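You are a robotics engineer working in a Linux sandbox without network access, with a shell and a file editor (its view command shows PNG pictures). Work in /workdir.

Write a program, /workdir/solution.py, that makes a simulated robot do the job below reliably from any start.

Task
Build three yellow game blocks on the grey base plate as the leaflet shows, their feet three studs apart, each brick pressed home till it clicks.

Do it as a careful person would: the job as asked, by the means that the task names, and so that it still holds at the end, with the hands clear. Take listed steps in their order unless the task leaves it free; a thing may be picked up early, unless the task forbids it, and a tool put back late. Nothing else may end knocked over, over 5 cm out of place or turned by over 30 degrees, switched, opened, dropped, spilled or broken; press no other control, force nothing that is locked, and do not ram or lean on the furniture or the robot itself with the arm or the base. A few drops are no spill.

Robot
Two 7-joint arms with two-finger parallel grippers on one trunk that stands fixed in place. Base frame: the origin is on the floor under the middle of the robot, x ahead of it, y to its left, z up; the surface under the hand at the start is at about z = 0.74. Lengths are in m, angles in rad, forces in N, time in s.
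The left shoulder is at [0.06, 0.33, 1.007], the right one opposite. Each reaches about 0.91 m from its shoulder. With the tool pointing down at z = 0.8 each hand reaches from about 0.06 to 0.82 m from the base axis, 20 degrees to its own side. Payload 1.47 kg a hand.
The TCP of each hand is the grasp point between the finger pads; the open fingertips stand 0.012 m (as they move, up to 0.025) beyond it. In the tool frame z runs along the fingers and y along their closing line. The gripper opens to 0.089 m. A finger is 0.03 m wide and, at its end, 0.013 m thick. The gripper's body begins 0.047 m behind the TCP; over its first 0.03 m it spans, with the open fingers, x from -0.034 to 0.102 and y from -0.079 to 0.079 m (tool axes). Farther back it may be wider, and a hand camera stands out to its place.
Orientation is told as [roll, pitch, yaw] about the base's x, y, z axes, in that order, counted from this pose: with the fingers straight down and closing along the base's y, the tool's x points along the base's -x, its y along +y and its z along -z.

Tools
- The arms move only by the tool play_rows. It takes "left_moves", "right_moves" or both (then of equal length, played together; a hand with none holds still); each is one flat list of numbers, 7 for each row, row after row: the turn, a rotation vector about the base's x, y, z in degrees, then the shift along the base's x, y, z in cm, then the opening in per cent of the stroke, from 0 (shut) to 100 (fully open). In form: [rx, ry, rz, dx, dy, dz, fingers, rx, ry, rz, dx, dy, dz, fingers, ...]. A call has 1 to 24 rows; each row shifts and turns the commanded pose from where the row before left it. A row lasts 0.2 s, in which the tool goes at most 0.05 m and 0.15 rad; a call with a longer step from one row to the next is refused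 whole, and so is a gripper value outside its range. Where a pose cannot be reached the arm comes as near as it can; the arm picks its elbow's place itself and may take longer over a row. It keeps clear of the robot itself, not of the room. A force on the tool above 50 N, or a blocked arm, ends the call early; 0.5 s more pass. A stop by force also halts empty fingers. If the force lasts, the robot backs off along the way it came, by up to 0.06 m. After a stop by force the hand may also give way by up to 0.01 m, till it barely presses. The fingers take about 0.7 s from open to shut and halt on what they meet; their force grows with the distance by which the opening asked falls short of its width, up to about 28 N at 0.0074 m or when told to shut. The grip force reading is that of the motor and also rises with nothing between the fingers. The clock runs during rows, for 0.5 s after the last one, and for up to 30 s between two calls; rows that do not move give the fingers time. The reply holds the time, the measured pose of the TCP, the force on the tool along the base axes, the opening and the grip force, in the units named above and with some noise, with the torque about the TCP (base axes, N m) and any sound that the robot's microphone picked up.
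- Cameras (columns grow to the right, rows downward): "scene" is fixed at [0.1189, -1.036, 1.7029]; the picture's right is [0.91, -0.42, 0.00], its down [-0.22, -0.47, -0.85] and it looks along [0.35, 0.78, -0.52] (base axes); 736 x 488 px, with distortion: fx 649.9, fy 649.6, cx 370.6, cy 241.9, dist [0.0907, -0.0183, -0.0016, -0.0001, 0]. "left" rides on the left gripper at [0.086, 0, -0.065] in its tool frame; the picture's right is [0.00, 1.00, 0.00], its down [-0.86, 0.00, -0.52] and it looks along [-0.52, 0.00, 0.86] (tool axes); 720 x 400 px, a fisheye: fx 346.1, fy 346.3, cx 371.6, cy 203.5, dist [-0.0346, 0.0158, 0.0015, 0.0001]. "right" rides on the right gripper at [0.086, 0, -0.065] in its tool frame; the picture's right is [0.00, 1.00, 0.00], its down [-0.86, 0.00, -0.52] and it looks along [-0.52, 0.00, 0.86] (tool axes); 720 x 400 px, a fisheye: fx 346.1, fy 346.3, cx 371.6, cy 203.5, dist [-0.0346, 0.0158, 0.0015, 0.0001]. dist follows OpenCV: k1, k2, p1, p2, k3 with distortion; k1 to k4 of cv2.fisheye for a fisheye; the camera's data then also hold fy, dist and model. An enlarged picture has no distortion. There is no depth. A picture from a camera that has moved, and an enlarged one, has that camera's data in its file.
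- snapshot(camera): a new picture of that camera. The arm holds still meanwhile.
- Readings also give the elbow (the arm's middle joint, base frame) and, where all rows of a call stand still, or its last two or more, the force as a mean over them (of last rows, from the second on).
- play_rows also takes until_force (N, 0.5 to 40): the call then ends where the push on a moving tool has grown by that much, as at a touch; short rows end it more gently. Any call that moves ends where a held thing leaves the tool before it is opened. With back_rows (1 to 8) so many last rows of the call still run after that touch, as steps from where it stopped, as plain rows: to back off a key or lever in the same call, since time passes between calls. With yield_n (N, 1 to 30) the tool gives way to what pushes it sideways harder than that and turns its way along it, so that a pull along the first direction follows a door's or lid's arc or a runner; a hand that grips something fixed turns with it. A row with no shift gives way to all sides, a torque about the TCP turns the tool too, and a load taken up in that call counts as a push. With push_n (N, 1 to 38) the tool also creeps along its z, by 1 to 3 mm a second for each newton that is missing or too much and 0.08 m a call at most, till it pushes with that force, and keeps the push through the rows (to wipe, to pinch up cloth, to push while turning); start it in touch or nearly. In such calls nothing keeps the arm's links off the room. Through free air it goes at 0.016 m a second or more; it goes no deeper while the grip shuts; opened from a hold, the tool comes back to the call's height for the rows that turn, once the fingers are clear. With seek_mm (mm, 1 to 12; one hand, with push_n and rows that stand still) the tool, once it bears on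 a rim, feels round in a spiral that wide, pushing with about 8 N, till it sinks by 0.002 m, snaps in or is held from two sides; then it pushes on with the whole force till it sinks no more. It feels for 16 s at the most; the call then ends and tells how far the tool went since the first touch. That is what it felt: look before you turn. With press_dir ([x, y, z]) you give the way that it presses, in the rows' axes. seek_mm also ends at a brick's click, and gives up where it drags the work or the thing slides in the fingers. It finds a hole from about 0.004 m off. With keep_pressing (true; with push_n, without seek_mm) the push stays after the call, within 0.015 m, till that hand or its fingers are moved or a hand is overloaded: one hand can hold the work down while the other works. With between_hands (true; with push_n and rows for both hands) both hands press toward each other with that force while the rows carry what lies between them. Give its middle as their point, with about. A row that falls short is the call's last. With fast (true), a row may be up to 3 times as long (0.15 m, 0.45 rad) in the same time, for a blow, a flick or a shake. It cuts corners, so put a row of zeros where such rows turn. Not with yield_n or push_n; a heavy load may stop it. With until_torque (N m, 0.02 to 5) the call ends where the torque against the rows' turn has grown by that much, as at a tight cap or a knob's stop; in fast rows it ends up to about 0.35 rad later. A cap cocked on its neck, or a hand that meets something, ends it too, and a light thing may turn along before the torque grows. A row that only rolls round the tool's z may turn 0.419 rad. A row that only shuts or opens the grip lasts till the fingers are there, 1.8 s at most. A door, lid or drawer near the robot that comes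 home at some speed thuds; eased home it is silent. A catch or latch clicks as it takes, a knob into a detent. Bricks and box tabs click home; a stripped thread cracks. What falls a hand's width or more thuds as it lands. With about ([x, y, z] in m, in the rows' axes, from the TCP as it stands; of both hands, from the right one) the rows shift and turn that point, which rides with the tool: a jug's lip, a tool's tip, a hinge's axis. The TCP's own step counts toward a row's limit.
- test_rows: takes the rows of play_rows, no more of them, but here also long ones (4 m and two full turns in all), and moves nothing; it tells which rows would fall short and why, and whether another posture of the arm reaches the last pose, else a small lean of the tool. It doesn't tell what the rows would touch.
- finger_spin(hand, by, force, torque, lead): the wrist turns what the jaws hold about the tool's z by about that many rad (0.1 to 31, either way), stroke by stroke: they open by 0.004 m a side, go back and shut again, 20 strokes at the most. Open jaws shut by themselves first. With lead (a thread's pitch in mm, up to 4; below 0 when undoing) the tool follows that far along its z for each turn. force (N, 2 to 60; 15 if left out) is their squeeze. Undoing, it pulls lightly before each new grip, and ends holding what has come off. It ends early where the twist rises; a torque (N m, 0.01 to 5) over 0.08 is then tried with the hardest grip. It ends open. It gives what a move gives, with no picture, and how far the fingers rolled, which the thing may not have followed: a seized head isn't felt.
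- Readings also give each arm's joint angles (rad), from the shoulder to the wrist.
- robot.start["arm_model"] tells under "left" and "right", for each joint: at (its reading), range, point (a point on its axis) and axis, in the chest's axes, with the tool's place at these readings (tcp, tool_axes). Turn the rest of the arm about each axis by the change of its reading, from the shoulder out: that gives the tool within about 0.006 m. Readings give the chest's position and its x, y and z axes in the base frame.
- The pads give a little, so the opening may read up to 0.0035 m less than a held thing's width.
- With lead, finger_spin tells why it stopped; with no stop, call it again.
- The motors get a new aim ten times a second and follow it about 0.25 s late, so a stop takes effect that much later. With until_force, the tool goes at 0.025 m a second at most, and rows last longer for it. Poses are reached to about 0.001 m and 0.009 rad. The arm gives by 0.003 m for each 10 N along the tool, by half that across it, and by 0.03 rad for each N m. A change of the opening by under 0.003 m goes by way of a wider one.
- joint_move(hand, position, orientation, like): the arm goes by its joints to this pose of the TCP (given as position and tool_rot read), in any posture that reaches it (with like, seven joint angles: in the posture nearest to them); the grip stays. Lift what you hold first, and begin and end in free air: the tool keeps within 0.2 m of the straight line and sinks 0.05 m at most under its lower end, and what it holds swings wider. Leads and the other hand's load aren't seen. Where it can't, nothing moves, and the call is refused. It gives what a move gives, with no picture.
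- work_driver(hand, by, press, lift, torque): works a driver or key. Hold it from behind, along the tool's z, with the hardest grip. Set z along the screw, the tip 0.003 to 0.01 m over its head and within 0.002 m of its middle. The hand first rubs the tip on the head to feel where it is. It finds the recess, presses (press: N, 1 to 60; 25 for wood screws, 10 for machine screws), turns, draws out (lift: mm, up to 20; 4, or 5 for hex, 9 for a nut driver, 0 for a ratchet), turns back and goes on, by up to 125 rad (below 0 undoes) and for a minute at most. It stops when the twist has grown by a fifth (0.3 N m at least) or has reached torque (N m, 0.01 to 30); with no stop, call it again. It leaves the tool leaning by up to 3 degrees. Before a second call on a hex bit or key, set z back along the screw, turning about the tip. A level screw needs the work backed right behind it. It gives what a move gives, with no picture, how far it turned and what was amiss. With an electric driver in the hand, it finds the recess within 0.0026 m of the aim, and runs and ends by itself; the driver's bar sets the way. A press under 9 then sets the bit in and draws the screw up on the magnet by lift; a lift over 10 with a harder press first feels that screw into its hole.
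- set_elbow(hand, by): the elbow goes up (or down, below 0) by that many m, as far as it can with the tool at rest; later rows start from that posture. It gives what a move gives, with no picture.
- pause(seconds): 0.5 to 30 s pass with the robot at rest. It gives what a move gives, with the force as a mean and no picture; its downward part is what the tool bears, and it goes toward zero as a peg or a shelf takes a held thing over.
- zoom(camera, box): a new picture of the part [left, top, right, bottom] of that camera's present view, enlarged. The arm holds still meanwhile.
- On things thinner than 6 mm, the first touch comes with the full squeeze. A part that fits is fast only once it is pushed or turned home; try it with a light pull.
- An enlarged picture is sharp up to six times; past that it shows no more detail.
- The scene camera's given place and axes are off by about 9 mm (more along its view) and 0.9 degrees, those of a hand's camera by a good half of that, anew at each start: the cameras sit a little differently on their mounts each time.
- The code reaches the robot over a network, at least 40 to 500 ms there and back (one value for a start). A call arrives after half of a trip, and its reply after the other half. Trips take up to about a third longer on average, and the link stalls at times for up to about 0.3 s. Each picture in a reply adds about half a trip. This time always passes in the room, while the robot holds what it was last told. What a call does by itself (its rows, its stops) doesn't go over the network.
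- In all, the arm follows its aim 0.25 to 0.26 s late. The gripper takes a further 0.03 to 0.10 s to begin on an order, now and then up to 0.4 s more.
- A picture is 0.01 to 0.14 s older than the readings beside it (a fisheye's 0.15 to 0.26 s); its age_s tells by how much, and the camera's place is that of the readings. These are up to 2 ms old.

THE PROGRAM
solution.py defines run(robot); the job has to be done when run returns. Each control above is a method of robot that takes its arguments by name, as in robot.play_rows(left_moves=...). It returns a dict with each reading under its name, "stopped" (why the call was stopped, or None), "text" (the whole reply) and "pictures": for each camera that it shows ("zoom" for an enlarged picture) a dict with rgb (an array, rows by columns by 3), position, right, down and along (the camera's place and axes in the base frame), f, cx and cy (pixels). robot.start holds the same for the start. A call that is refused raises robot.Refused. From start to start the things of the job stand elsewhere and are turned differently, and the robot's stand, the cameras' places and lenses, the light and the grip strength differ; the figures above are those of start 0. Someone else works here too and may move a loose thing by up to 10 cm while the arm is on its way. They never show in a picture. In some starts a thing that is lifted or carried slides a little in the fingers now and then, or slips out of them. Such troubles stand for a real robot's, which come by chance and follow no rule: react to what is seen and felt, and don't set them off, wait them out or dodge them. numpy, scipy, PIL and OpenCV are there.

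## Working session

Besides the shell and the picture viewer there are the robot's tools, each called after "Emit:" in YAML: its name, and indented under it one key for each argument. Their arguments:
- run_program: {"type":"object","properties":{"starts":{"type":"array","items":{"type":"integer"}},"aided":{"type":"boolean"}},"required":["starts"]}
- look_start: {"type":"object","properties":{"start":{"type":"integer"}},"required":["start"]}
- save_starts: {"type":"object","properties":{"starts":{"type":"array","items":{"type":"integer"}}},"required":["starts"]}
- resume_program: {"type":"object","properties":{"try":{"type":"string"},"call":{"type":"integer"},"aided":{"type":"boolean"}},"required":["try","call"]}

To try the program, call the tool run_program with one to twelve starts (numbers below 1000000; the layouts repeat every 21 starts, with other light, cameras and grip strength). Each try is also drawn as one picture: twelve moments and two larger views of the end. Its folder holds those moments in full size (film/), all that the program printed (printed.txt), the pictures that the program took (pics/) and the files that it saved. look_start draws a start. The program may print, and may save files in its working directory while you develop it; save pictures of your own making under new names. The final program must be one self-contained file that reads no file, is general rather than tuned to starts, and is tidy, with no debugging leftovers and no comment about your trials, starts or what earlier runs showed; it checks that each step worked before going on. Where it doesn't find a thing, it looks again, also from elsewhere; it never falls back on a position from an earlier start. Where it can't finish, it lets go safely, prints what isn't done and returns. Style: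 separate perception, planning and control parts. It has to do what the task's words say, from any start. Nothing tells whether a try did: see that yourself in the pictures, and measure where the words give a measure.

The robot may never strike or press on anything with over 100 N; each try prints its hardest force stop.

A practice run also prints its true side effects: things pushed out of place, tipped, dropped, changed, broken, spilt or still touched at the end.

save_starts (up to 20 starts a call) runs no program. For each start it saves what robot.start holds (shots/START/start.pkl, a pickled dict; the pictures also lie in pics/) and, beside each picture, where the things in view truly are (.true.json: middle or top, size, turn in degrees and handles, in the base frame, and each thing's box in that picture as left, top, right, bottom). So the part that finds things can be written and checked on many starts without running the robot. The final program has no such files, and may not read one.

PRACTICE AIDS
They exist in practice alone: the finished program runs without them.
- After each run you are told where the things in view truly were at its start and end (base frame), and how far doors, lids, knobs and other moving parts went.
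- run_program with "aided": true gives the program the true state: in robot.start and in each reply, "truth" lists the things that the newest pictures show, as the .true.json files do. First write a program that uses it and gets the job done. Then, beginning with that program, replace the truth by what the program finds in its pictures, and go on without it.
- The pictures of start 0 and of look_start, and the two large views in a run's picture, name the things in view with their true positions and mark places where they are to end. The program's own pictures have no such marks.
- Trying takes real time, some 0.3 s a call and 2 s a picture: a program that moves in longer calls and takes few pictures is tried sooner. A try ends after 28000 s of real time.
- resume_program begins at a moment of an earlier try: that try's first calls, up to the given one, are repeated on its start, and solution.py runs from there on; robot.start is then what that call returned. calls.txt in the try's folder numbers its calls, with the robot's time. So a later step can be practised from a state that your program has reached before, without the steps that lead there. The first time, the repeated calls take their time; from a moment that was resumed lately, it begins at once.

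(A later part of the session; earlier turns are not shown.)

View /workdir/pics/v.png

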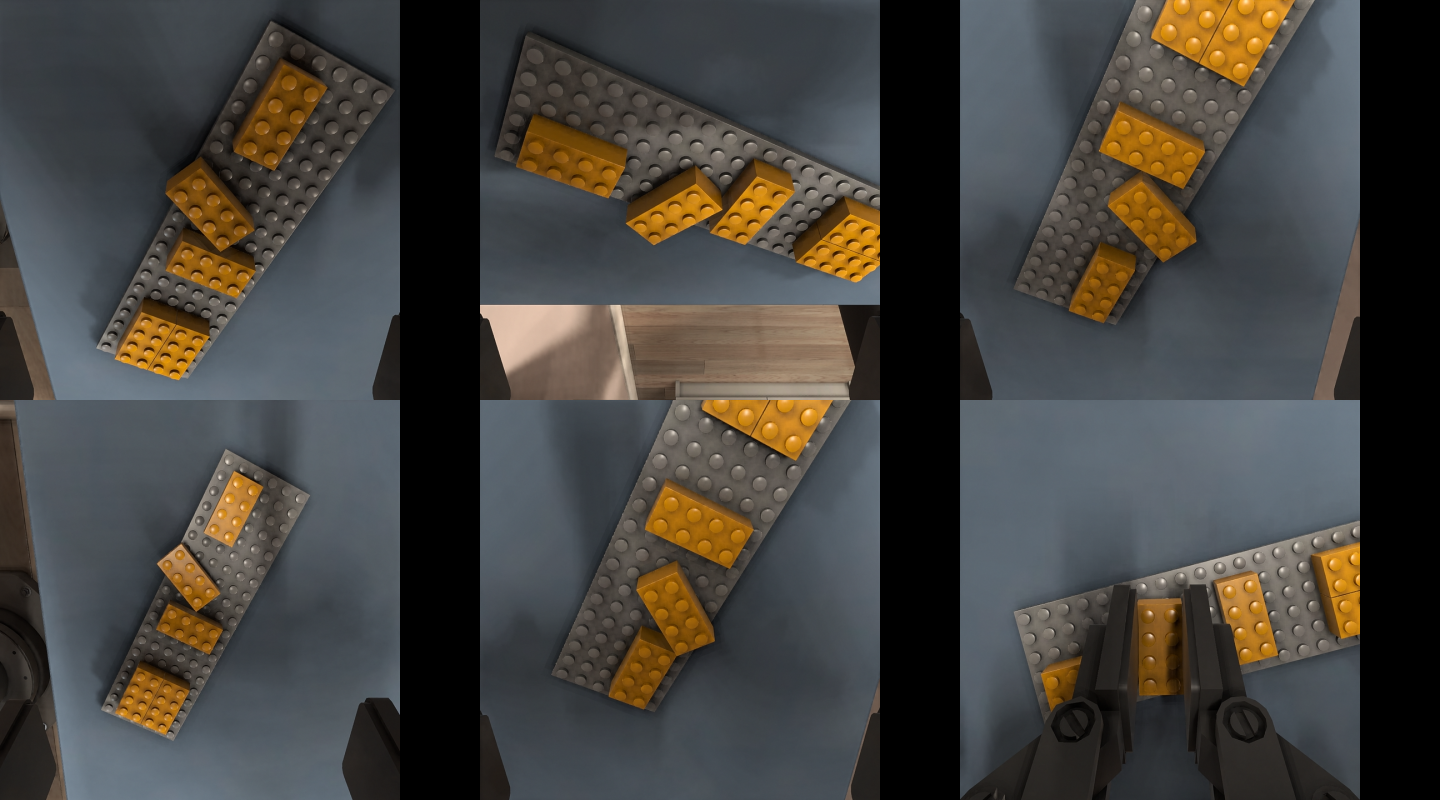

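```bash
cd /workdir; ls dev; wc -l dev/f[0-9]*.py; cat dev/f4c_pick.py
```

```text
_a.py
_state.py
_x.py
build.sh
buildx.sh
cal.pkl
cal7.pkl
calls.py
ctl0.py
ed.py
exp_lib.py
f1_geom.py
f2_view.py
f3a_room.py
f3b_find.py
f3c_plate.py
f3d_scene.py
f3e_stray.py
f4a_kin.py
f4b_plan.py
f4c_pick.py
f5_ctl.py
f6a_scout.py
f6b_hands.py
f7_job.py
fake.py
harness.py
lib.py
mk.sh
mkres.py
mont.py
moves.py
old_job.py
p_geom.py
p_view.py
replay.py
sum.py
sum2.py
t2.py
t_bias.py
t_cal.py
t_cal2.py
t_cover.py
t_exam.py
t_held.py
t_leaf.py
t_plan.py
t_q.py
t_route.py
t_state.py
t_stray.py
t_tmp.py
util.py
x_arm.py
x_dbg.py
x_drop.py
x_lib.py
x_stress.py
x_survey.py
   213 dev/f1_geom.py
   273 dev/f2_view.py
    79 dev/f3a_room.py
   115 dev/f3b_find.py
    96 dev/f3c_plate.py
    91 dev/f3d_scene.py
   126 dev/f3e_stray.py
    93 dev/f4a_kin.py
   169 dev/f4b_plan.py
   236 dev/f4c_pick.py
   152 dev/f5_ctl.py
   217 dev/f6a_scout.py
   268 dev/f6b_hands.py
   145 dev/f7_job.py
  2273 total


@dataclass
class Style:
    """How the hand meets a brick."""
    axis: int = 0           # the brick's axis along the closing line: 0 for its ends, 1 for its sides
    offset: float = 0.0     # of the brick from the middle of the pads, as a part of its width
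    lean: float = 0.0       # of the tool
    skew: float = 0.0       # of the closing line against the brick
    rise: float = 0.0       # of the fingertips over their usual height

    @property
    def cost(self):
        return 0.16 * abs(self.offset) + 0.3 * abs(self.lean) + (1.5 - self.axis) * abs(self.skew) + 50 * self.rise


@dataclass
class Grasp:
    """A way to take a brick: the tool's pose, the opening on the way down, and the width gripped."""
    brick: Brick
    tool: np.ndarray
    opening: float
    span: float
    cost: float = 0.0

    @property
    def held(self):
        """The brick's pose in the tool frame once the fingers have squared it."""
        held = inverse(self.tool) @ self.brick.pose
        axis = np.abs(held[1, :3]).argmax()
        line = held[:3, axis] * np.sign(held[1, axis])
        angle = np.arccos(min(1.0, line[1]))
        middle = pose(apply(held, UP * BRICK[2] / 2))
        return middle @ pose(rotation=turn(np.cross(line, (0, 1, 0)) / np.sinc(angle / np.pi))) @ inverse(middle) @ held


@dataclass
class Stroke:
    """A way to shove a brick: pushed from behind, or dragged by its top."""
    first: np.ndarray
    shift: np.ndarray
    drags: bool
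    cost: float


class GraspPlanner:
    """Chooses which brick to take and how, and where the tool is when it puts the brick down.

    Building needs the brick's ends and an upright tool; the largest offset leaves the pads clear of a
    brick beside the held one.  For moving a brick out of an awkward place any grasp will do.
    """

    BUILDING = [Style(offset=offset) for offset in (0.0, 0.33, -0.33, 0.66, -0.66)]
    MOVING = [Style(axis, offset, np.radians(lean), np.radians(skew), rise)
              for axis in (0, 1) for skew in (0, 12, -12, 25, -25)
              for offset, lean in ((0, 0), (0.66, 0), (-0.66, 0), (0, 15), (0, -15), (0, 30), (0, -30), (0.5, 30), (-0.5, -30),
                                   (0, -38), (-0.3, -38), (0, 45), (0.3, 45), (0, 60), (0.25, 60), (0.45, 60))
              for rise in ((0.0,) if lean else (0.0, 0.004))]
    LEANS = np.radians(np.arange(-38, 61, 7))
    RELEASE_OPENING = 0.040
    LOOK_HEIGHT = 0.045

    def __init__(self, planner):
        self.planner, self.scene = planner, planner.scene
        self.failed = []            # tool poses that led to nothing

    def distrust(self, tool):
        return sum(np.abs(tool - T).max() < 0.03 for T in self.failed)

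    # ---- taking a brick

    def grasps(self, brick, styles):
        """The grasps of those styles, whether or not there is room for them."""
        bottom = BRICK_SHAPE.box(brick.pose, studs=True).corners()[:, 2].min()
        for style, flip in itertools.product(styles, (0, np.pi)):
            line, span, width = brick.pose[:3, style.axis], BRICK[style.axis], BRICK[1 - style.axis]
            if abs(line[2]) > 0.35:
                continue
            yaw = np.arctan2(-line[0], line[1]) + flip + style.skew
            R = tool_pose((0, 0, 0), yaw, style.lean)[:3, :3]
            # The pads' lowest corner goes where the part of them that meets the brick is balanced.
            side, slope = (-1 if style.lean > 0 else 1), max(abs(np.tan(style.lean)), 1e-6)
            reach = min(PAD_HALF_WIDTH, 0.0024 * (1 / slope - slope))
            corner = brick.middle - turn(UP * yaw)[:, 0] * (side * reach - style.offset * width)
            corner[2] = bottom + style.rise + (0.0018 if style.lean else TIP_HEIGHT)
            tool = pose(corner - R @ (side * PAD_HALF_WIDTH, 0, fingertip_reach(span)), R)
            opening = span * np.cos(style.skew) + width * abs(np.sin(style.skew)) + BRICK[2] * abs(line[2])
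            cost = style.cost + self.distrust(tool)
            if brick.pose[2, 2] < 0.9:
                cost += self.landing(Grasp(brick, tool, opening, span).held)[1]
            yield Grasp(brick, tool, opening + 0.010, span, cost)
            yield Grasp(brick, tool, opening + 0.006, span, cost + 0.15)

    def look_pose(self, grasp):
        return self.planner.raised(grasp.tool @ pose((0, 0, -self.LOOK_HEIGHT)), grasp.opening)

    def is_possible(self, grasp):
        planner, look = self.planner, self.look_pose(grasp)
        obstacles = planner.obstacles(but=grasp.brick)
        halfway = pose((look - grasp.tool)[:3, 3] / 3) @ grasp.tool
        return (all(planner.is_clear(grasp.tool, width, obstacles) for width in (grasp.opening, grasp.span))
                and planner.is_clear(halfway, grasp.opening, obstacles) and planner.is_clear(look, grasp.opening, [])
                and planner.reaches(grasp.tool) and planner.reaches(look))

    def cheapest(self, grasps, tool, wanted=lambda grasp: True):
        """The best of the grasps that are possible, for a hand that is now at tool; or None."""
        joints = self.planner.kinematics.posture(tool)
        roll = 0.0 if joints is None else joints[6]

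        def cost(grasp):
            return grasp.cost + apart(grasp.tool, tool) + 0.03 * abs(wrap(roll + yaw_of(grasp.tool) - yaw_of(tool)) - roll)

        return next((grasp for grasp in sorted(grasps, key=cost) if self.is_possible(grasp) and wanted(grasp)), None)

    def to_build(self, slot, bricks, tool):
        """A grasp of one of the bricks with which it can go straight to slot, or None."""
        def fits(grasp):
            return any(True for _ in self.seats(slot, grasp.held, self.planner.obstacles(but=grasp.brick)))

        upright = filter(self.scene.is_upright, bricks)
        return self.cheapest((grasp for brick in upright for grasp in self.grasps(brick, self.BUILDING)), tool, fits)

    def to_move(self, bricks, tool):
        """A grasp of one of the bricks that serves to put it elsewhere, or None."""
        return self.cheapest((grasp for brick in bricks for grasp in self.grasps(brick, self.MOVING)), tool)

    # ---- putting it on the plate

    def seats(self, slot, held, obstacles):
        """The slot turned either way round, as far as the hand can put the held brick there."""
        for seat in (slot, slot @ flat_pose(0, 0, 0, np.pi)):
            tool = lifted(self.scene.plate @ seat @ inverse(held), 0.0015)
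            if (all(self.planner.is_clear(tool, width, obstacles) for width in (BRICK[0], self.RELEASE_OPENING))
                    and self.planner.reaches(tool) and self.planner.reaches(self.planner.raised(tool, BRICK[0], 0.02))):
                yield seat

    def is_open(self, slot, obstacles):
        """Whether a brick could be put in slot."""
        brick = Brick(self.scene.plate @ slot)
        return any(True for grasp in self.grasps(brick, self.BUILDING) for _ in self.seats(slot, grasp.held, obstacles))

    def prying(self, tool, held, angle):
        """The tool tipped about the held brick so that the far end of a plate that hangs on it goes down."""
        plate, pivot = self.scene.plate, pose((tool @ held)[:3, 3])
        side = 1 if (inverse(plate) @ pivot)[0, 3] < 0 else -1
        return pivot @ pose(rotation=turn(plate[:3, 1] * side * angle)) @ inverse(pivot) @ tool

    # ---- putting it on the table

    def landing(self, held):
        """How to let go of the held brick over the origin so that it best falls on its feet.

        Gives the tool's pose and the risk.  A brick that is upside down first gets onto its side.
        """
        level = np.clip(np.arctan2(held[0, 2], -held[2, 2]), self.LEANS[0], self.LEANS[-1])
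        leans = np.append(self.LEANS, level)
        ups = np.stack([np.sin(leans), 0 * leans, -np.cos(leans)])
        tips = np.array([(side * PAD_HALF_WIDTH, 0, fingertip_reach(BRICK[1])) for side in (-1, 1)])
        lowest = (BRICK_SHAPE.box(held).corners() @ ups).min(axis=0)
        heights = np.maximum(0.0012 - (tips @ ups).min(axis=0), -lowest)
        tilts = np.degrees(np.arccos(np.clip(held[:3, 2] @ ups, -1, 1)))
        risks = np.interp(tilts, (0, 35, 55, 105, 120), (0, 0.3, 1.2, 1.3, 2.5)) + 15 * (heights + lowest)
        k = risks.argmin()
        tool = tool_pose(UP * heights[k], 0.0, leans[k])
        tool[:2, 3] -= apply(tool @ held, UP * BRICK[2] / 2)[:2]
        return tool, risks[k]

    def free_spot(self, held, span, tool):
        """A grasp in reverse that leaves the held brick where it can be taken for building, or None."""
        scene, planner = self.scene, self.planner
        spots = scene.room.raster(0.01).at(scene.table_z).reshape(-1, 3)
        space = np.min([scene.room.depth(spots) - 0.01, *(box.distance(spots) for box in planner.obstacles())], axis=0)
        cost = (np.linalg.norm(spots - tool[:3, 3], axis=1) - 20 * np.minimum(space, 0.05)
                + 5 * np.maximum(0, 0.13 - scene.room.wall.depth(spots)) + 5 * np.maximum(0, spots[:, 0] - 0.66))
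        landing, risk = self.landing(held)
        for k in np.argsort(cost)[:300]:
            for swing in np.radians([0, 45, -45, 90, -90, 135, -135, 180]) if space[k] > 0.022 else ():
                there = flat_pose(*spots[k, :2], scene.table_z, yaw_of(tool) + swing) @ landing
                length = (there @ held)[:3, 0]
                brick = Brick(flat_pose(*spots[k, :2], scene.table_z, np.arctan2(length[1], length[0])), risk < 0.1)
                down = Grasp(brick, there, span + 0.012, span)
                if self.distrust(there) == 0 and self.is_possible(down):
                    if sum(map(self.is_possible, self.grasps(brick, self.BUILDING[3:]))) > 5:
                        return down
        return None

    # ---- shoving a brick that cannot be gripped

    def shoves(self, brick, obstacles):
        """Shifts that take the brick off the plate, each with a cost for what it meets on the way."""
        scene = self.scene
        core = BRICK_SHAPE.box(lifted(brick.pose, 0.001), -0.002).skin(0.006)
        for heading in yaw_of(scene.plate) + np.radians(np.arange(0, 360, 15)):
            way = turn(UP * heading)[:, 0]
            length = next((s for s in np.arange(0.025, 0.2, 0.005) if scene.plate_gap(core + s * way).min() > 0.012), 0.2)
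            trail = core + np.arange(0, length, 0.004)[:, None, None] * way
            jammed = np.min([box.distance(trail) for box in obstacles], axis=0) < 0
            nearer = min(0.05, scene.room.depth(brick.middle) + 0.01) - scene.room.depth(brick.middle + length * way)
            yield (length + 0.005) * way, length + 0.05 * jammed.mean(axis=1).sum() + 5 * max(0.0, nearer)

    @staticmethod
    def pushing_poses(brick, way):
        """Poses of the shut fingertips behind the brick, each with a cost."""
        corners = BRICK_SHAPE.box(brick.pose, studs=True).corners()
        bottom, top = corners[:, 2].min(), corners[:, 2].max()
        rear = brick.middle + way * ((corners - brick.middle) @ way).min()
        for quarter, aside, height in itertools.product(range(4), (0, 0.005, -0.005, 0.01, -0.01),
                                                        np.arange(bottom + 0.0025, top - 0.001, 0.002)):
            place = rear - (0.012 if quarter % 2 else PAD_HALF_WIDTH + 0.003) * way + aside * np.cross(UP, way)
            yield (tool_pose((*place[:2], height + fingertip_reach(0.0)), np.arctan2(way[1], way[0]) + quarter * np.pi / 2),
                   0.01 * (quarter % 2 == 0) + 2 * abs(aside) + 4 * (height - bottom))

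    @staticmethod
    def dragging_poses(brick, way):
        """Poses of the shut fingertips on top of the brick, with the hand ahead of them, each with a cost."""
        pads = np.concatenate([box.corners() for box in finger_boxes(0.0)[:2]])
        for yaw, tilt in itertools.product(np.radians(range(0, 360, 20)), np.radians([0, 15, 30, 40, 48])):
            R = turn(np.cross(UP, way) * tilt) @ tool_pose((0, 0, 0), yaw)[:3, :3]
            lowest = np.average(pads @ R.T, axis=0, weights=np.exp(-pads @ R[2] / 0.001))
            for ahead in (0.0, 0.005):
                yield pose(brick.middle + 0.003 * UP + ahead * way - lowest, R), 0.1 + 0.05 * tilt + 10 * ahead

    def stroke(self, brick):
        """The best stroke of the shut fingertips that shoves the brick, or None."""
        planner, obstacles = self.planner, self.planner.obstacles(but=brick)
        strokes = [Stroke(first, shift, drags, cost + extra + self.distrust(first))
                   for shift, cost in self.shoves(brick, obstacles)
                   for drags, poses in ((False, self.pushing_poses), (True, self.dragging_poses))
                   for first, extra in poses(brick, unit(shift))]
        for stroke in sorted(strokes, key=lambda stroke: stroke.cost):
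            parts = np.linspace(0, 1, 2 + int(np.linalg.norm(stroke.shift) / 0.008))
            poses = [pose(part * stroke.shift) @ stroke.first for part in parts]
            if all(planner.is_clear(T, 0.0, obstacles) for T in poses):
                if all(map(planner.reaches, (poses[0], poses[-1], planner.raised(poses[0], 0.0)))):
                    return stroke
        return None
```

```bash
cd /workdir; cat dev/f7_job.py; cat dev/f6b_hands.py
```

```text
# ============================================================================================
# The job
# ============================================================================================

class Job:
    """Fetches, seats and presses one brick after another; after a setback it looks at the table anew."""

    MOST_SETBACKS = 30
    MOST_STEPS = 300

    def __init__(self, robot):
        self.robot, self.arm, self.scene = robot, Arm(robot), Scene()
        self.planner = Planner(Kinematics(robot.start), self.scene)
        self.picker = GraspPlanner(self.planner)
        crew = (self.arm, self.scene, self.planner, self.picker)
        self.scout = Scout(*crew)
        self.porter, self.fitter = Porter(self.scout, *crew), Fitter(self.scout, *crew)

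    def run(self):
        park_right_arm(self.robot)
        self.build()
        self.finish()

    def build(self):
        setbacks = 0
        for _ in range(self.MOST_STEPS):
            if not self.scene.todo or setbacks > self.MOST_SETBACKS:
                return
            try:
                self.step()
            except Setback as setback:
                print(f"Setback at brick {len(self.scene.built) + 1}: {setback}.")
                setbacks, self.scene.stale = setbacks + 1, True

    def step(self):
        """Do the one thing that the scene calls for next."""
        arm, scene = self.arm, self.scene
        doubts = [brick for brick in scene.loose if not (brick.sure and scene.is_upright(brick))]
        if scene.stale:
            self.check_hand()
        if scene.room is None:
            self.scout.unfold(View(self.robot.start["pictures"]["left"], arm.mount, STROKE))
        elif scene.hold is not None and scene.hold.caught:
            self.porter.lift_off()
        elif scene.stale:
            self.scout.take_stock()
        elif scene.perched is not None:
            self.fitter.press_home()
        elif scene.hold is not None:
            seat = self.fitter.best_seat() if scene.hold.true else None
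            self.porter.put_down() if seat is None else self.fitter.set_on(seat)
        elif doubts:
            self.resolve(doubts[0])
        else:
            self.fetch(scene.todo[0])

    def check_hand(self):
        """Find out whether the brick is still held; anything else between the fingers is released."""
        arm, scene = self.arm, self.scene
        if arm.opening == 0:
            arm.set_opening(0.0)
            arm.wait()
        if scene.hold is not None and abs(arm.width - scene.hold.span) > 0.004:
            scene.hold = None
        if scene.hold is None and arm.opening == 0 and arm.width > 0.004:
            arm.set_opening(min(STROKE, arm.width + 0.008))

    def fetch(self, slot):
        """Take a brick for slot, or else one that has to be moved first."""
        scene, picker, planner = self.scene, self.picker, self.planner

        def for_building(bricks):
            return picker.to_build(slot, bricks, self.arm.tool)

        def for_moving(bricks):
            return picker.to_move(bricks, self.arm.tool)

        if not scene.loose:
            raise Setback("no loose brick is in sight")
        grasp = for_building(scene.loose)
        if grasp is not None:
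            self.porter.take(grasp, for_building, True)
            return
        if not picker.is_open(slot, planner.obstacles(loose=False)):
            raise Setback("the hand has no room at the plate")
        awkward = sorted(scene.loose, key=lambda brick: apart(brick.pose, scene.plate @ slot))
        if not picker.is_open(slot, planner.obstacles()):
            awkward = awkward[:1]
        grasp = for_moving(awkward)
        if grasp is None:
            self.porter.shove(awkward[0])
        else:
            self.porter.take(grasp, for_moving, False)

    def resolve(self, doubt):
        """Look at a doubtful brick from all round, and deal with it as it lies."""
        scene = self.scene
        doubt.sure = False
        amiss = self.scout.examine(doubt)
        if not amiss:
            return
        brick = max(amiss, key=lambda brick: (brick.sure, brick.middle[2]))
        error = flat_error(scene.plate @ scene.todo[0], brick.pose)
        error[3] = wrap(error[3], np.pi)
        miss = stud_miss(error) if brick.sure and brick.pose[2, 2] > 0.997 else np.inf
        dbg('   resolve', miss, error * (1000, 1000, 1000, 57.3))  # dbg
        if miss < 0.001 and abs(error[2]) < 0.0005:
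            scene.loose.remove(brick)
            scene.note_built()
            print(f"Brick {len(scene.built)} is seen to be home.")
        elif miss < 0.0004 and error[2] < 1.5 * STUD_HEIGHT and self.fitter.presses < 2:
            scene.loose.remove(brick)
            scene.perched = scene.todo[0]
        else:
            self.porter.move(brick)

    def finish(self):
        """Let go of what is held, check the blocks, take the hand away, and tell what is not done."""
        arm, scene = self.arm, self.scene
        try:
            self.check_hand()
            if scene.hold is not None:
                self.porter.let_go()
            if not scene.todo:
                errors = self.scout.tower_errors()
                print(f"The blocks' tops are {', '.join(f'{1000 * error:.1f}' for error in errors)} mm from their places.")
                if max(errors) > 0.0008:
                    print("Not done: a block does not stand as the leaflet shows.")
        except Setback as setback:
            print(f"The last check failed: {setback}.")
        try:
            if scene.room is not None:
                self.scout.travel(self.planner.survey_poses()[1], STROKE)
        except Setback as setback:
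            print(f"The hand could not be taken away: {setback}.")
        if scene.todo:
            print(f"Not done: {len(scene.todo)} of the {len(scene.todo) + len(scene.built)} bricks are not on the plate.")
        else:
            print("All three blocks are built.")


def run(robot):
    Job(robot).run()


class Porter(Crew):
    """Picks loose bricks up, puts them down, and shoves those that cannot be gripped."""

    PRYING_ANGLES = np.radians([14, 20, 25, 29])

    def __init__(self, scout, *crew):
        super().__init__(*crew)
        self.scout = scout

    def take(self, grasp, choose, true):
        """Look at the brick from close, let choose plan the grasp anew, and take the brick if it still can."""
        arm, scene, picker = self.arm, self.scene, self.picker
        for _ in range(3):
            dbg('take', true, fmt(grasp.brick.pose), 'tool', fmt(grasp.tool), '%.3f %.2f' % (grasp.opening, grasp.cost))  # dbg
            self.travel(picker.look_pose(grasp), grasp.opening, below=grasp.tool)
            scene.loose.remove(grasp.brick)
            self.scout.note_bricks(arm.zoom(grasp.brick.middle, 0.06))
            brick = scene.brick_near(grasp.brick.middle, 0.02)
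            if brick is None:
                picker.failed.append(grasp.tool)
                raise Setback("the brick is not where it was")
            if not brick.sure:
                break
            better = choose([brick])
            if better is None:
                break
            grasp, step = better, step_between(arm.tool, picker.look_pose(better))
            if np.linalg.norm(step[:3]) < 0.015 and np.linalg.norm(step[3:]) < 0.3:
                self.grip(grasp, true)
                return
        picker.failed.append(grasp.tool)

    def grip(self, grasp, true):
        """Go down to the brick and shut the fingers on it; if true, measure how it is held."""
        arm, scene = self.arm, self.scene
        look = self.picker.look_pose(grasp)
        if apart(look, arm.tool) > 0.004 or abs(grasp.opening - arm.opening) > 0.001:
            arm.follow([arm.tool, look], grasp.opening)
        self.picker.failed.append(grasp.tool)
        if arm.feel_to(lifted(grasp.tool, 0.003), 4):
            raise Setback("the fingers met something on the way down")
        arm.settle_at(grasp.tool)
        arm.set_opening(0.0)
        arm.wait()
        dbg('   gripped', arm.width, arm.grip_force, arm.force)  # dbg
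        if not -0.004 < arm.width - grasp.span < (0.002 if true else 0.006):
            raise Setback("the fingers did not close on the brick as planned")
        held = self.measured_hold(grasp.brick) if true else grasp.held
        scene.hold = Hold(held, arm.width, true, caught=not scene.is_upright(grasp.brick) and scene.plate_gap(grasp.brick.middle) < 0.02)
        scene.loose.remove(grasp.brick)
        self.picker.failed.pop()

    def measured_hold(self, brick):
        """The pose in the tool frame of a gripped brick that still stands on the table."""
        view = self.arm.zoom(brick.middle, 0.03)
        off_middle = view.tool[:3, 1] * ((brick.middle - view.tool[:3, 3]) @ view.tool[:3, 1])
        place, quality = fit_brick(view, pose(-off_middle * (1, 1, 0)) @ brick.pose, [], 0.002, np.radians([-3, 0, 3]))
        dbg('   held q %.2f' % quality, fmt(inverse(brick.pose) @ place))  # dbg
        if quality < GOOD_FIT:
            raise Setback("the brick is not between the fingers as planned")
        return inverse(view.tool) @ place

    def lift_off(self):
        """Lift the held brick off the studs; if the light plate comes along, pry the two apart."""
        arm, scene, start = self.arm, self.scene, self.arm.tool
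        clear = lifted(start, 0.008)
        arm.settle_at(clear)
        angles = list(self.PRYING_ANGLES)
        while self.scout.plate_hangs(start):
            scene.stale = True
            if not angles:
                self.let_go()
                raise Setback("a brick does not come off the plate")
            print("The plate hangs on the brick; it is pried off.")
            arm.feel_to(self.picker.prying(clear, scene.hold.pose, angles.pop(0)), 15)
            dbg('   pry', arm.force, arm.stopped, fmt(inverse(clear) @ arm.tool))  # dbg
            arm.follow([arm.tool, clear])
        scene.hold.caught = False

    def put_down(self):
        """Put the held brick on a free spot of the table, studs up as far as the wrist allows."""
        arm, scene, hold = self.arm, self.scene, self.scene.hold
        down = self.picker.free_spot(hold.pose, hold.span, arm.tool)
        if down is None:
            self.let_go()
            raise Setback("the table has no free spot")
        dbg('put down', fmt(down.brick.pose), down.brick.sure, 'tool', fmt(down.tool))  # dbg
        self.travel(self.planner.raised(down.tool, hold.span, 0.035), below=down.tool)
        self.scout.note_bricks(arm.zoom(down.brick.middle, 0.08))
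        if self.picker.is_possible(down):
            arm.feel_to(lifted(down.tool, -0.0005), 2)
            arm.set_opening(down.opening)
            scene.hold = None
            scene.loose.append(down.brick)

    def let_go(self):
        """Lower the held brick till it touches whatever is below, and release it."""
        arm, scene = self.arm, self.scene
        arm.feel_to(lifted(arm.tool, scene.table_z - arm.tool[2, 3]), 2)
        arm.set_opening(arm.width + 0.008)
        scene.hold = None

    def move(self, brick):
        """Take a brick that lies amiss, as it was just seen from all round, or else shove it."""
        grasp = self.picker.to_move([brick], self.arm.tool) if brick.sure else None
        if grasp is None or self.picker.distrust(grasp.tool) > 1:
            self.shove(brick)
        else:
            dbg('move', fmt(grasp.tool), '%.3f %.3f %.2f' % (grasp.span, grasp.opening, grasp.cost))  # dbg
            self.travel(self.picker.look_pose(grasp), grasp.opening, below=grasp.tool)
            self.grip(grasp, False)

    def shove(self, brick):
        arm, stroke = self.arm, self.picker.stroke(brick)
        if stroke is None:
            raise Setback("a brick can be neither gripped nor shoved")
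        dbg('shove', fmt(stroke.first), stroke.shift * 1000, stroke.drags, stroke.cost)  # dbg
        self.travel(self.planner.raised(stroke.first, 0.0), 0.0, below=stroke.first)
        self.picker.failed.append(stroke.first)
        self.scene.stale = True
        touches = arm.feel_to(stroke.first, 3)
        if touches and stroke.drags:
            arm.wipe(stroke.shift, 3)
        elif not touches:
            arm.feel_to(pose(stroke.shift) @ stroke.first, 3)
        dbg('   shoved', touches, arm.stopped, arm.force, (arm.tool - stroke.first)[:3, 3] * 1000)  # dbg


class Fitter(Crew):
    """Starts the held brick on the studs of the next slot, and presses it home."""

    MOST_TRIES = 20
    HOVER = 0.007               # height over its seat from which a brick is lowered
    PERCH = 0.0014              # height of a brick that is started on the studs but not home
    STARTING_FORCE = 11.0       # well below what makes a brick slide in the fingers
    PRESSING_FORCES = (29.0, 33.0, 37.0, 41.0, 45.0)

    def __init__(self, scout, *crew):
        super().__init__(*crew)
        self.scout = scout
        self.presses = 0            # on the brick that was started last

    def best_seat(self):
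        """The way round to put the held brick in the next slot that turns the wrist least, or None."""
        scene = self.scene

        def roll(seat):
            tool = scene.plate @ seat @ inverse(scene.hold.pose)
            return abs(self.kinematics.posture(lifted(tool, 0.0015))[6] - self.arm.joints[6])

        return min(self.picker.seats(scene.todo[0], scene.hold.pose, self.planner.obstacles()), key=roll, default=None)

    def away_from_neighbour(self, seat):
        """The direction from a brick that lies right beside seat, or zero."""
        for other in self.scene.built:
            between = (seat - other)[:3, 3]
            if abs(between[2]) < 0.001 and np.linalg.norm(between) < 2.5 * PITCH:
                return self.scene.plate[:3, :3] @ unit(between)
        return np.zeros(3)

    def set_on(self, seat):
        """Carry the held brick over seat, and go on to start it on the studs if all is as it was."""
        arm, scene, hold = self.arm, self.scene, self.scene.hold
        goal = scene.plate @ seat @ inverse(hold.pose)
        dbg('set on', len(scene.built), fmt(goal))  # dbg
        self.travel(self.planner.raised(goal, hold.span, 0.02), below=goal)
        view = arm.zoom((scene.plate @ seat)[:3, 3], 0.1)
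        self.scout.note_plate(view, scene.held_boxes(view, 0.002), wide=True)
        self.scout.note_bricks(view)
        slide, seat = slide_of(view, hold.pose), self.best_seat()
        dbg('   slide %.2f' % (slide * 1000), arm.width)  # dbg
        if slide > 0.0007:
            print("The brick has slid in the fingers.")
            hold.true = False
        elif seat is not None and apart(scene.plate @ seat @ inverse(hold.pose), goal) < 0.008:
            self.start_on_studs(seat)

    def start_on_studs(self, seat):
        """Bring the brick onto the studs, press it as far as the grip bears, and let go."""
        arm, scene, hold = self.arm, self.scene, self.scene.hold
        above = pose(0.002 * self.away_from_neighbour(seat) + self.HOVER * UP) @ scene.plate @ seat
        hold.true, hold.caught = False, True
        if arm.feel_to(above @ inverse(hold.pose), 4):
            raise Setback("the brick met something on the way down")
        arm.wait()
        unloaded = arm.force[2]
        if not self.align(seat):
            print("The brick does not sit true; it is gripped anew.")
            return
        give = self.kinematics.give(arm.joints, (scene.plate @ seat)[:3, 3])
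        arm.nudge([pose_step(-0.0012 * UP), *[-give * (self.STARTING_FORCE - 2) / 3] * 3])
        dbg('   pre', arm.force - (0, 0, unloaded), arm.clicks, fmt(inverse(scene.plate @ seat) @ arm.tool @ hold.pose))  # dbg
        arm.nudge([give * max(0.0, arm.force[2] - unloaded - 1) / 2] * 2)
        arm.set_opening(self.picker.RELEASE_OPENING)
        scene.hold, scene.perched, self.presses = None, seat, 0

    def align(self, seat):
        """Set the brick lightly on the studs till it happens to sit true.

        The arm scatters by more than the studs allow, and the loose plate follows any sliding, so each
        try begins afresh from above, in a slightly different posture.
        """
        arm, scene, hold = self.arm, self.scene, self.scene.hold
        first_posture, fix = arm.joints, np.array([0, 0, STUD_HEIGHT - 0.0003, 0])
        for attempt in range(self.MOST_TRIES):
            place = scene.plate @ seat
            goal = place @ flat_pose(*fix) @ inverse(hold.pose)
            posture = first_posture + 0.04 * np.sin(2.4 * attempt) * np.eye(7)[2]
            arm.settle_at(lifted(arm.tool if attempt else goal, 0.003), posture)
            arm.settle_at(goal, posture)
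            arm.wait()
            limit = 0.00022 + 0.00001 * attempt
            error = flat_error(place, arm.tool @ hold.pose)
            dbg('   try', error * (1000, 1000, 1000, 57.3), arm.force, '%.3f' % arm.joints[2])  # dbg
            if stud_miss(error) < limit + 0.0001 or attempt % 4 == 0:
                error = self.scout.seating_error(seat)
                if error is None or stud_miss(error - flat_error(scene.plate @ seat, arm.tool @ hold.pose)) > 0.001:
                    return False
                if stud_miss(error) < limit and error[2] < STUD_HEIGHT + 0.0001:
                    return True
            error[2] = max(0.0, error[2] - STUD_HEIGHT + 0.0001)
            fix = fix - error * max(0.3, 1 / (attempt + 1.5))
        return False

    def pressing_pose(self, seat):
        """The pose in which the shut fingertips touch the studs of the perched brick, clear of its neighbour."""
        place = self.scene.plate @ seat
        tips = place[:3, 3] + UP * (self.PERCH + BRICK[2] + STUD_HEIGHT) + 0.0065 * self.away_from_neighbour(seat)
        poses = [tool_pose(tips + UP * fingertip_reach(0.0), yaw_of(place) + side * np.pi / 2) for side in (-1, 1)]
        poses = [T for T in poses if self.planner.reaches(T) and self.planner.is_clear(T, 0.0, [])]
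        if not poses:
            raise Setback("the brick cannot be reached for pressing")
        return min(poses, key=lambda T: abs(wrap(yaw_of(T) - yaw_of(self.arm.tool))))

    def press_home(self):
        """Press the perched brick home if it sits true; unless it is heard and seen to go home, it is in doubt."""
        arm, scene, seat, opening = self.arm, self.scene, self.scene.perched, self.picker.RELEASE_OPENING
        scene.perched, self.presses = None, self.presses + 1
        touching = self.pressing_pose(seat)
        self.travel(self.planner.raised(touching, opening, 0.012), opening, below=touching)
        error = self.scout.seating_error(seat, self.PERCH)
        if error is not None and stud_miss(error) < 0.0006 and self.press(self.pressing_pose(seat)):
            error = self.scout.seating_error(seat, 0.0)
            if error is not None and stud_miss(error) < 0.0005:
                scene.note_built()
                print(f"Brick {len(scene.built)} clicked home.")
                return
        print(f"Brick {len(scene.built) + 1} may not be home.")
        scene.loose.append(Brick(lifted(scene.plate @ seat, self.PERCH), sure=False))

    def press(self, touching):
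        """Press harder and harder, allowing for the arm's give; True if there was a click."""
        arm, clicks = self.arm, self.arm.clicks
        arm.set_opening(0.0)
        arm.settle_at(lifted(touching, 0.001))
        give = self.kinematics.give(arm.joints, apply(touching, UP * fingertip_reach(0.0)))
        arm.nudge([pose_step(-0.002 * UP)])
        for force in self.PRESSING_FORCES:
            load = force - arm.force[2]
            count = 1 + int(abs(load) / 4)
            arm.play([-give * load / count] * count + [arm.STILL] * 3)
            dbg('   press', arm.force, arm.clicks - clicks, str(arm.stopped)[40:90], fmt(inverse(touching) @ arm.tool))  # dbg
            if arm.clicks > clicks or arm.stopped:
                break
        arm.play([give * max(0.0, arm.force[2]) / 3] * 3 + [pose_step(0.012 * UP)])
        return arm.clicks > clicks
```

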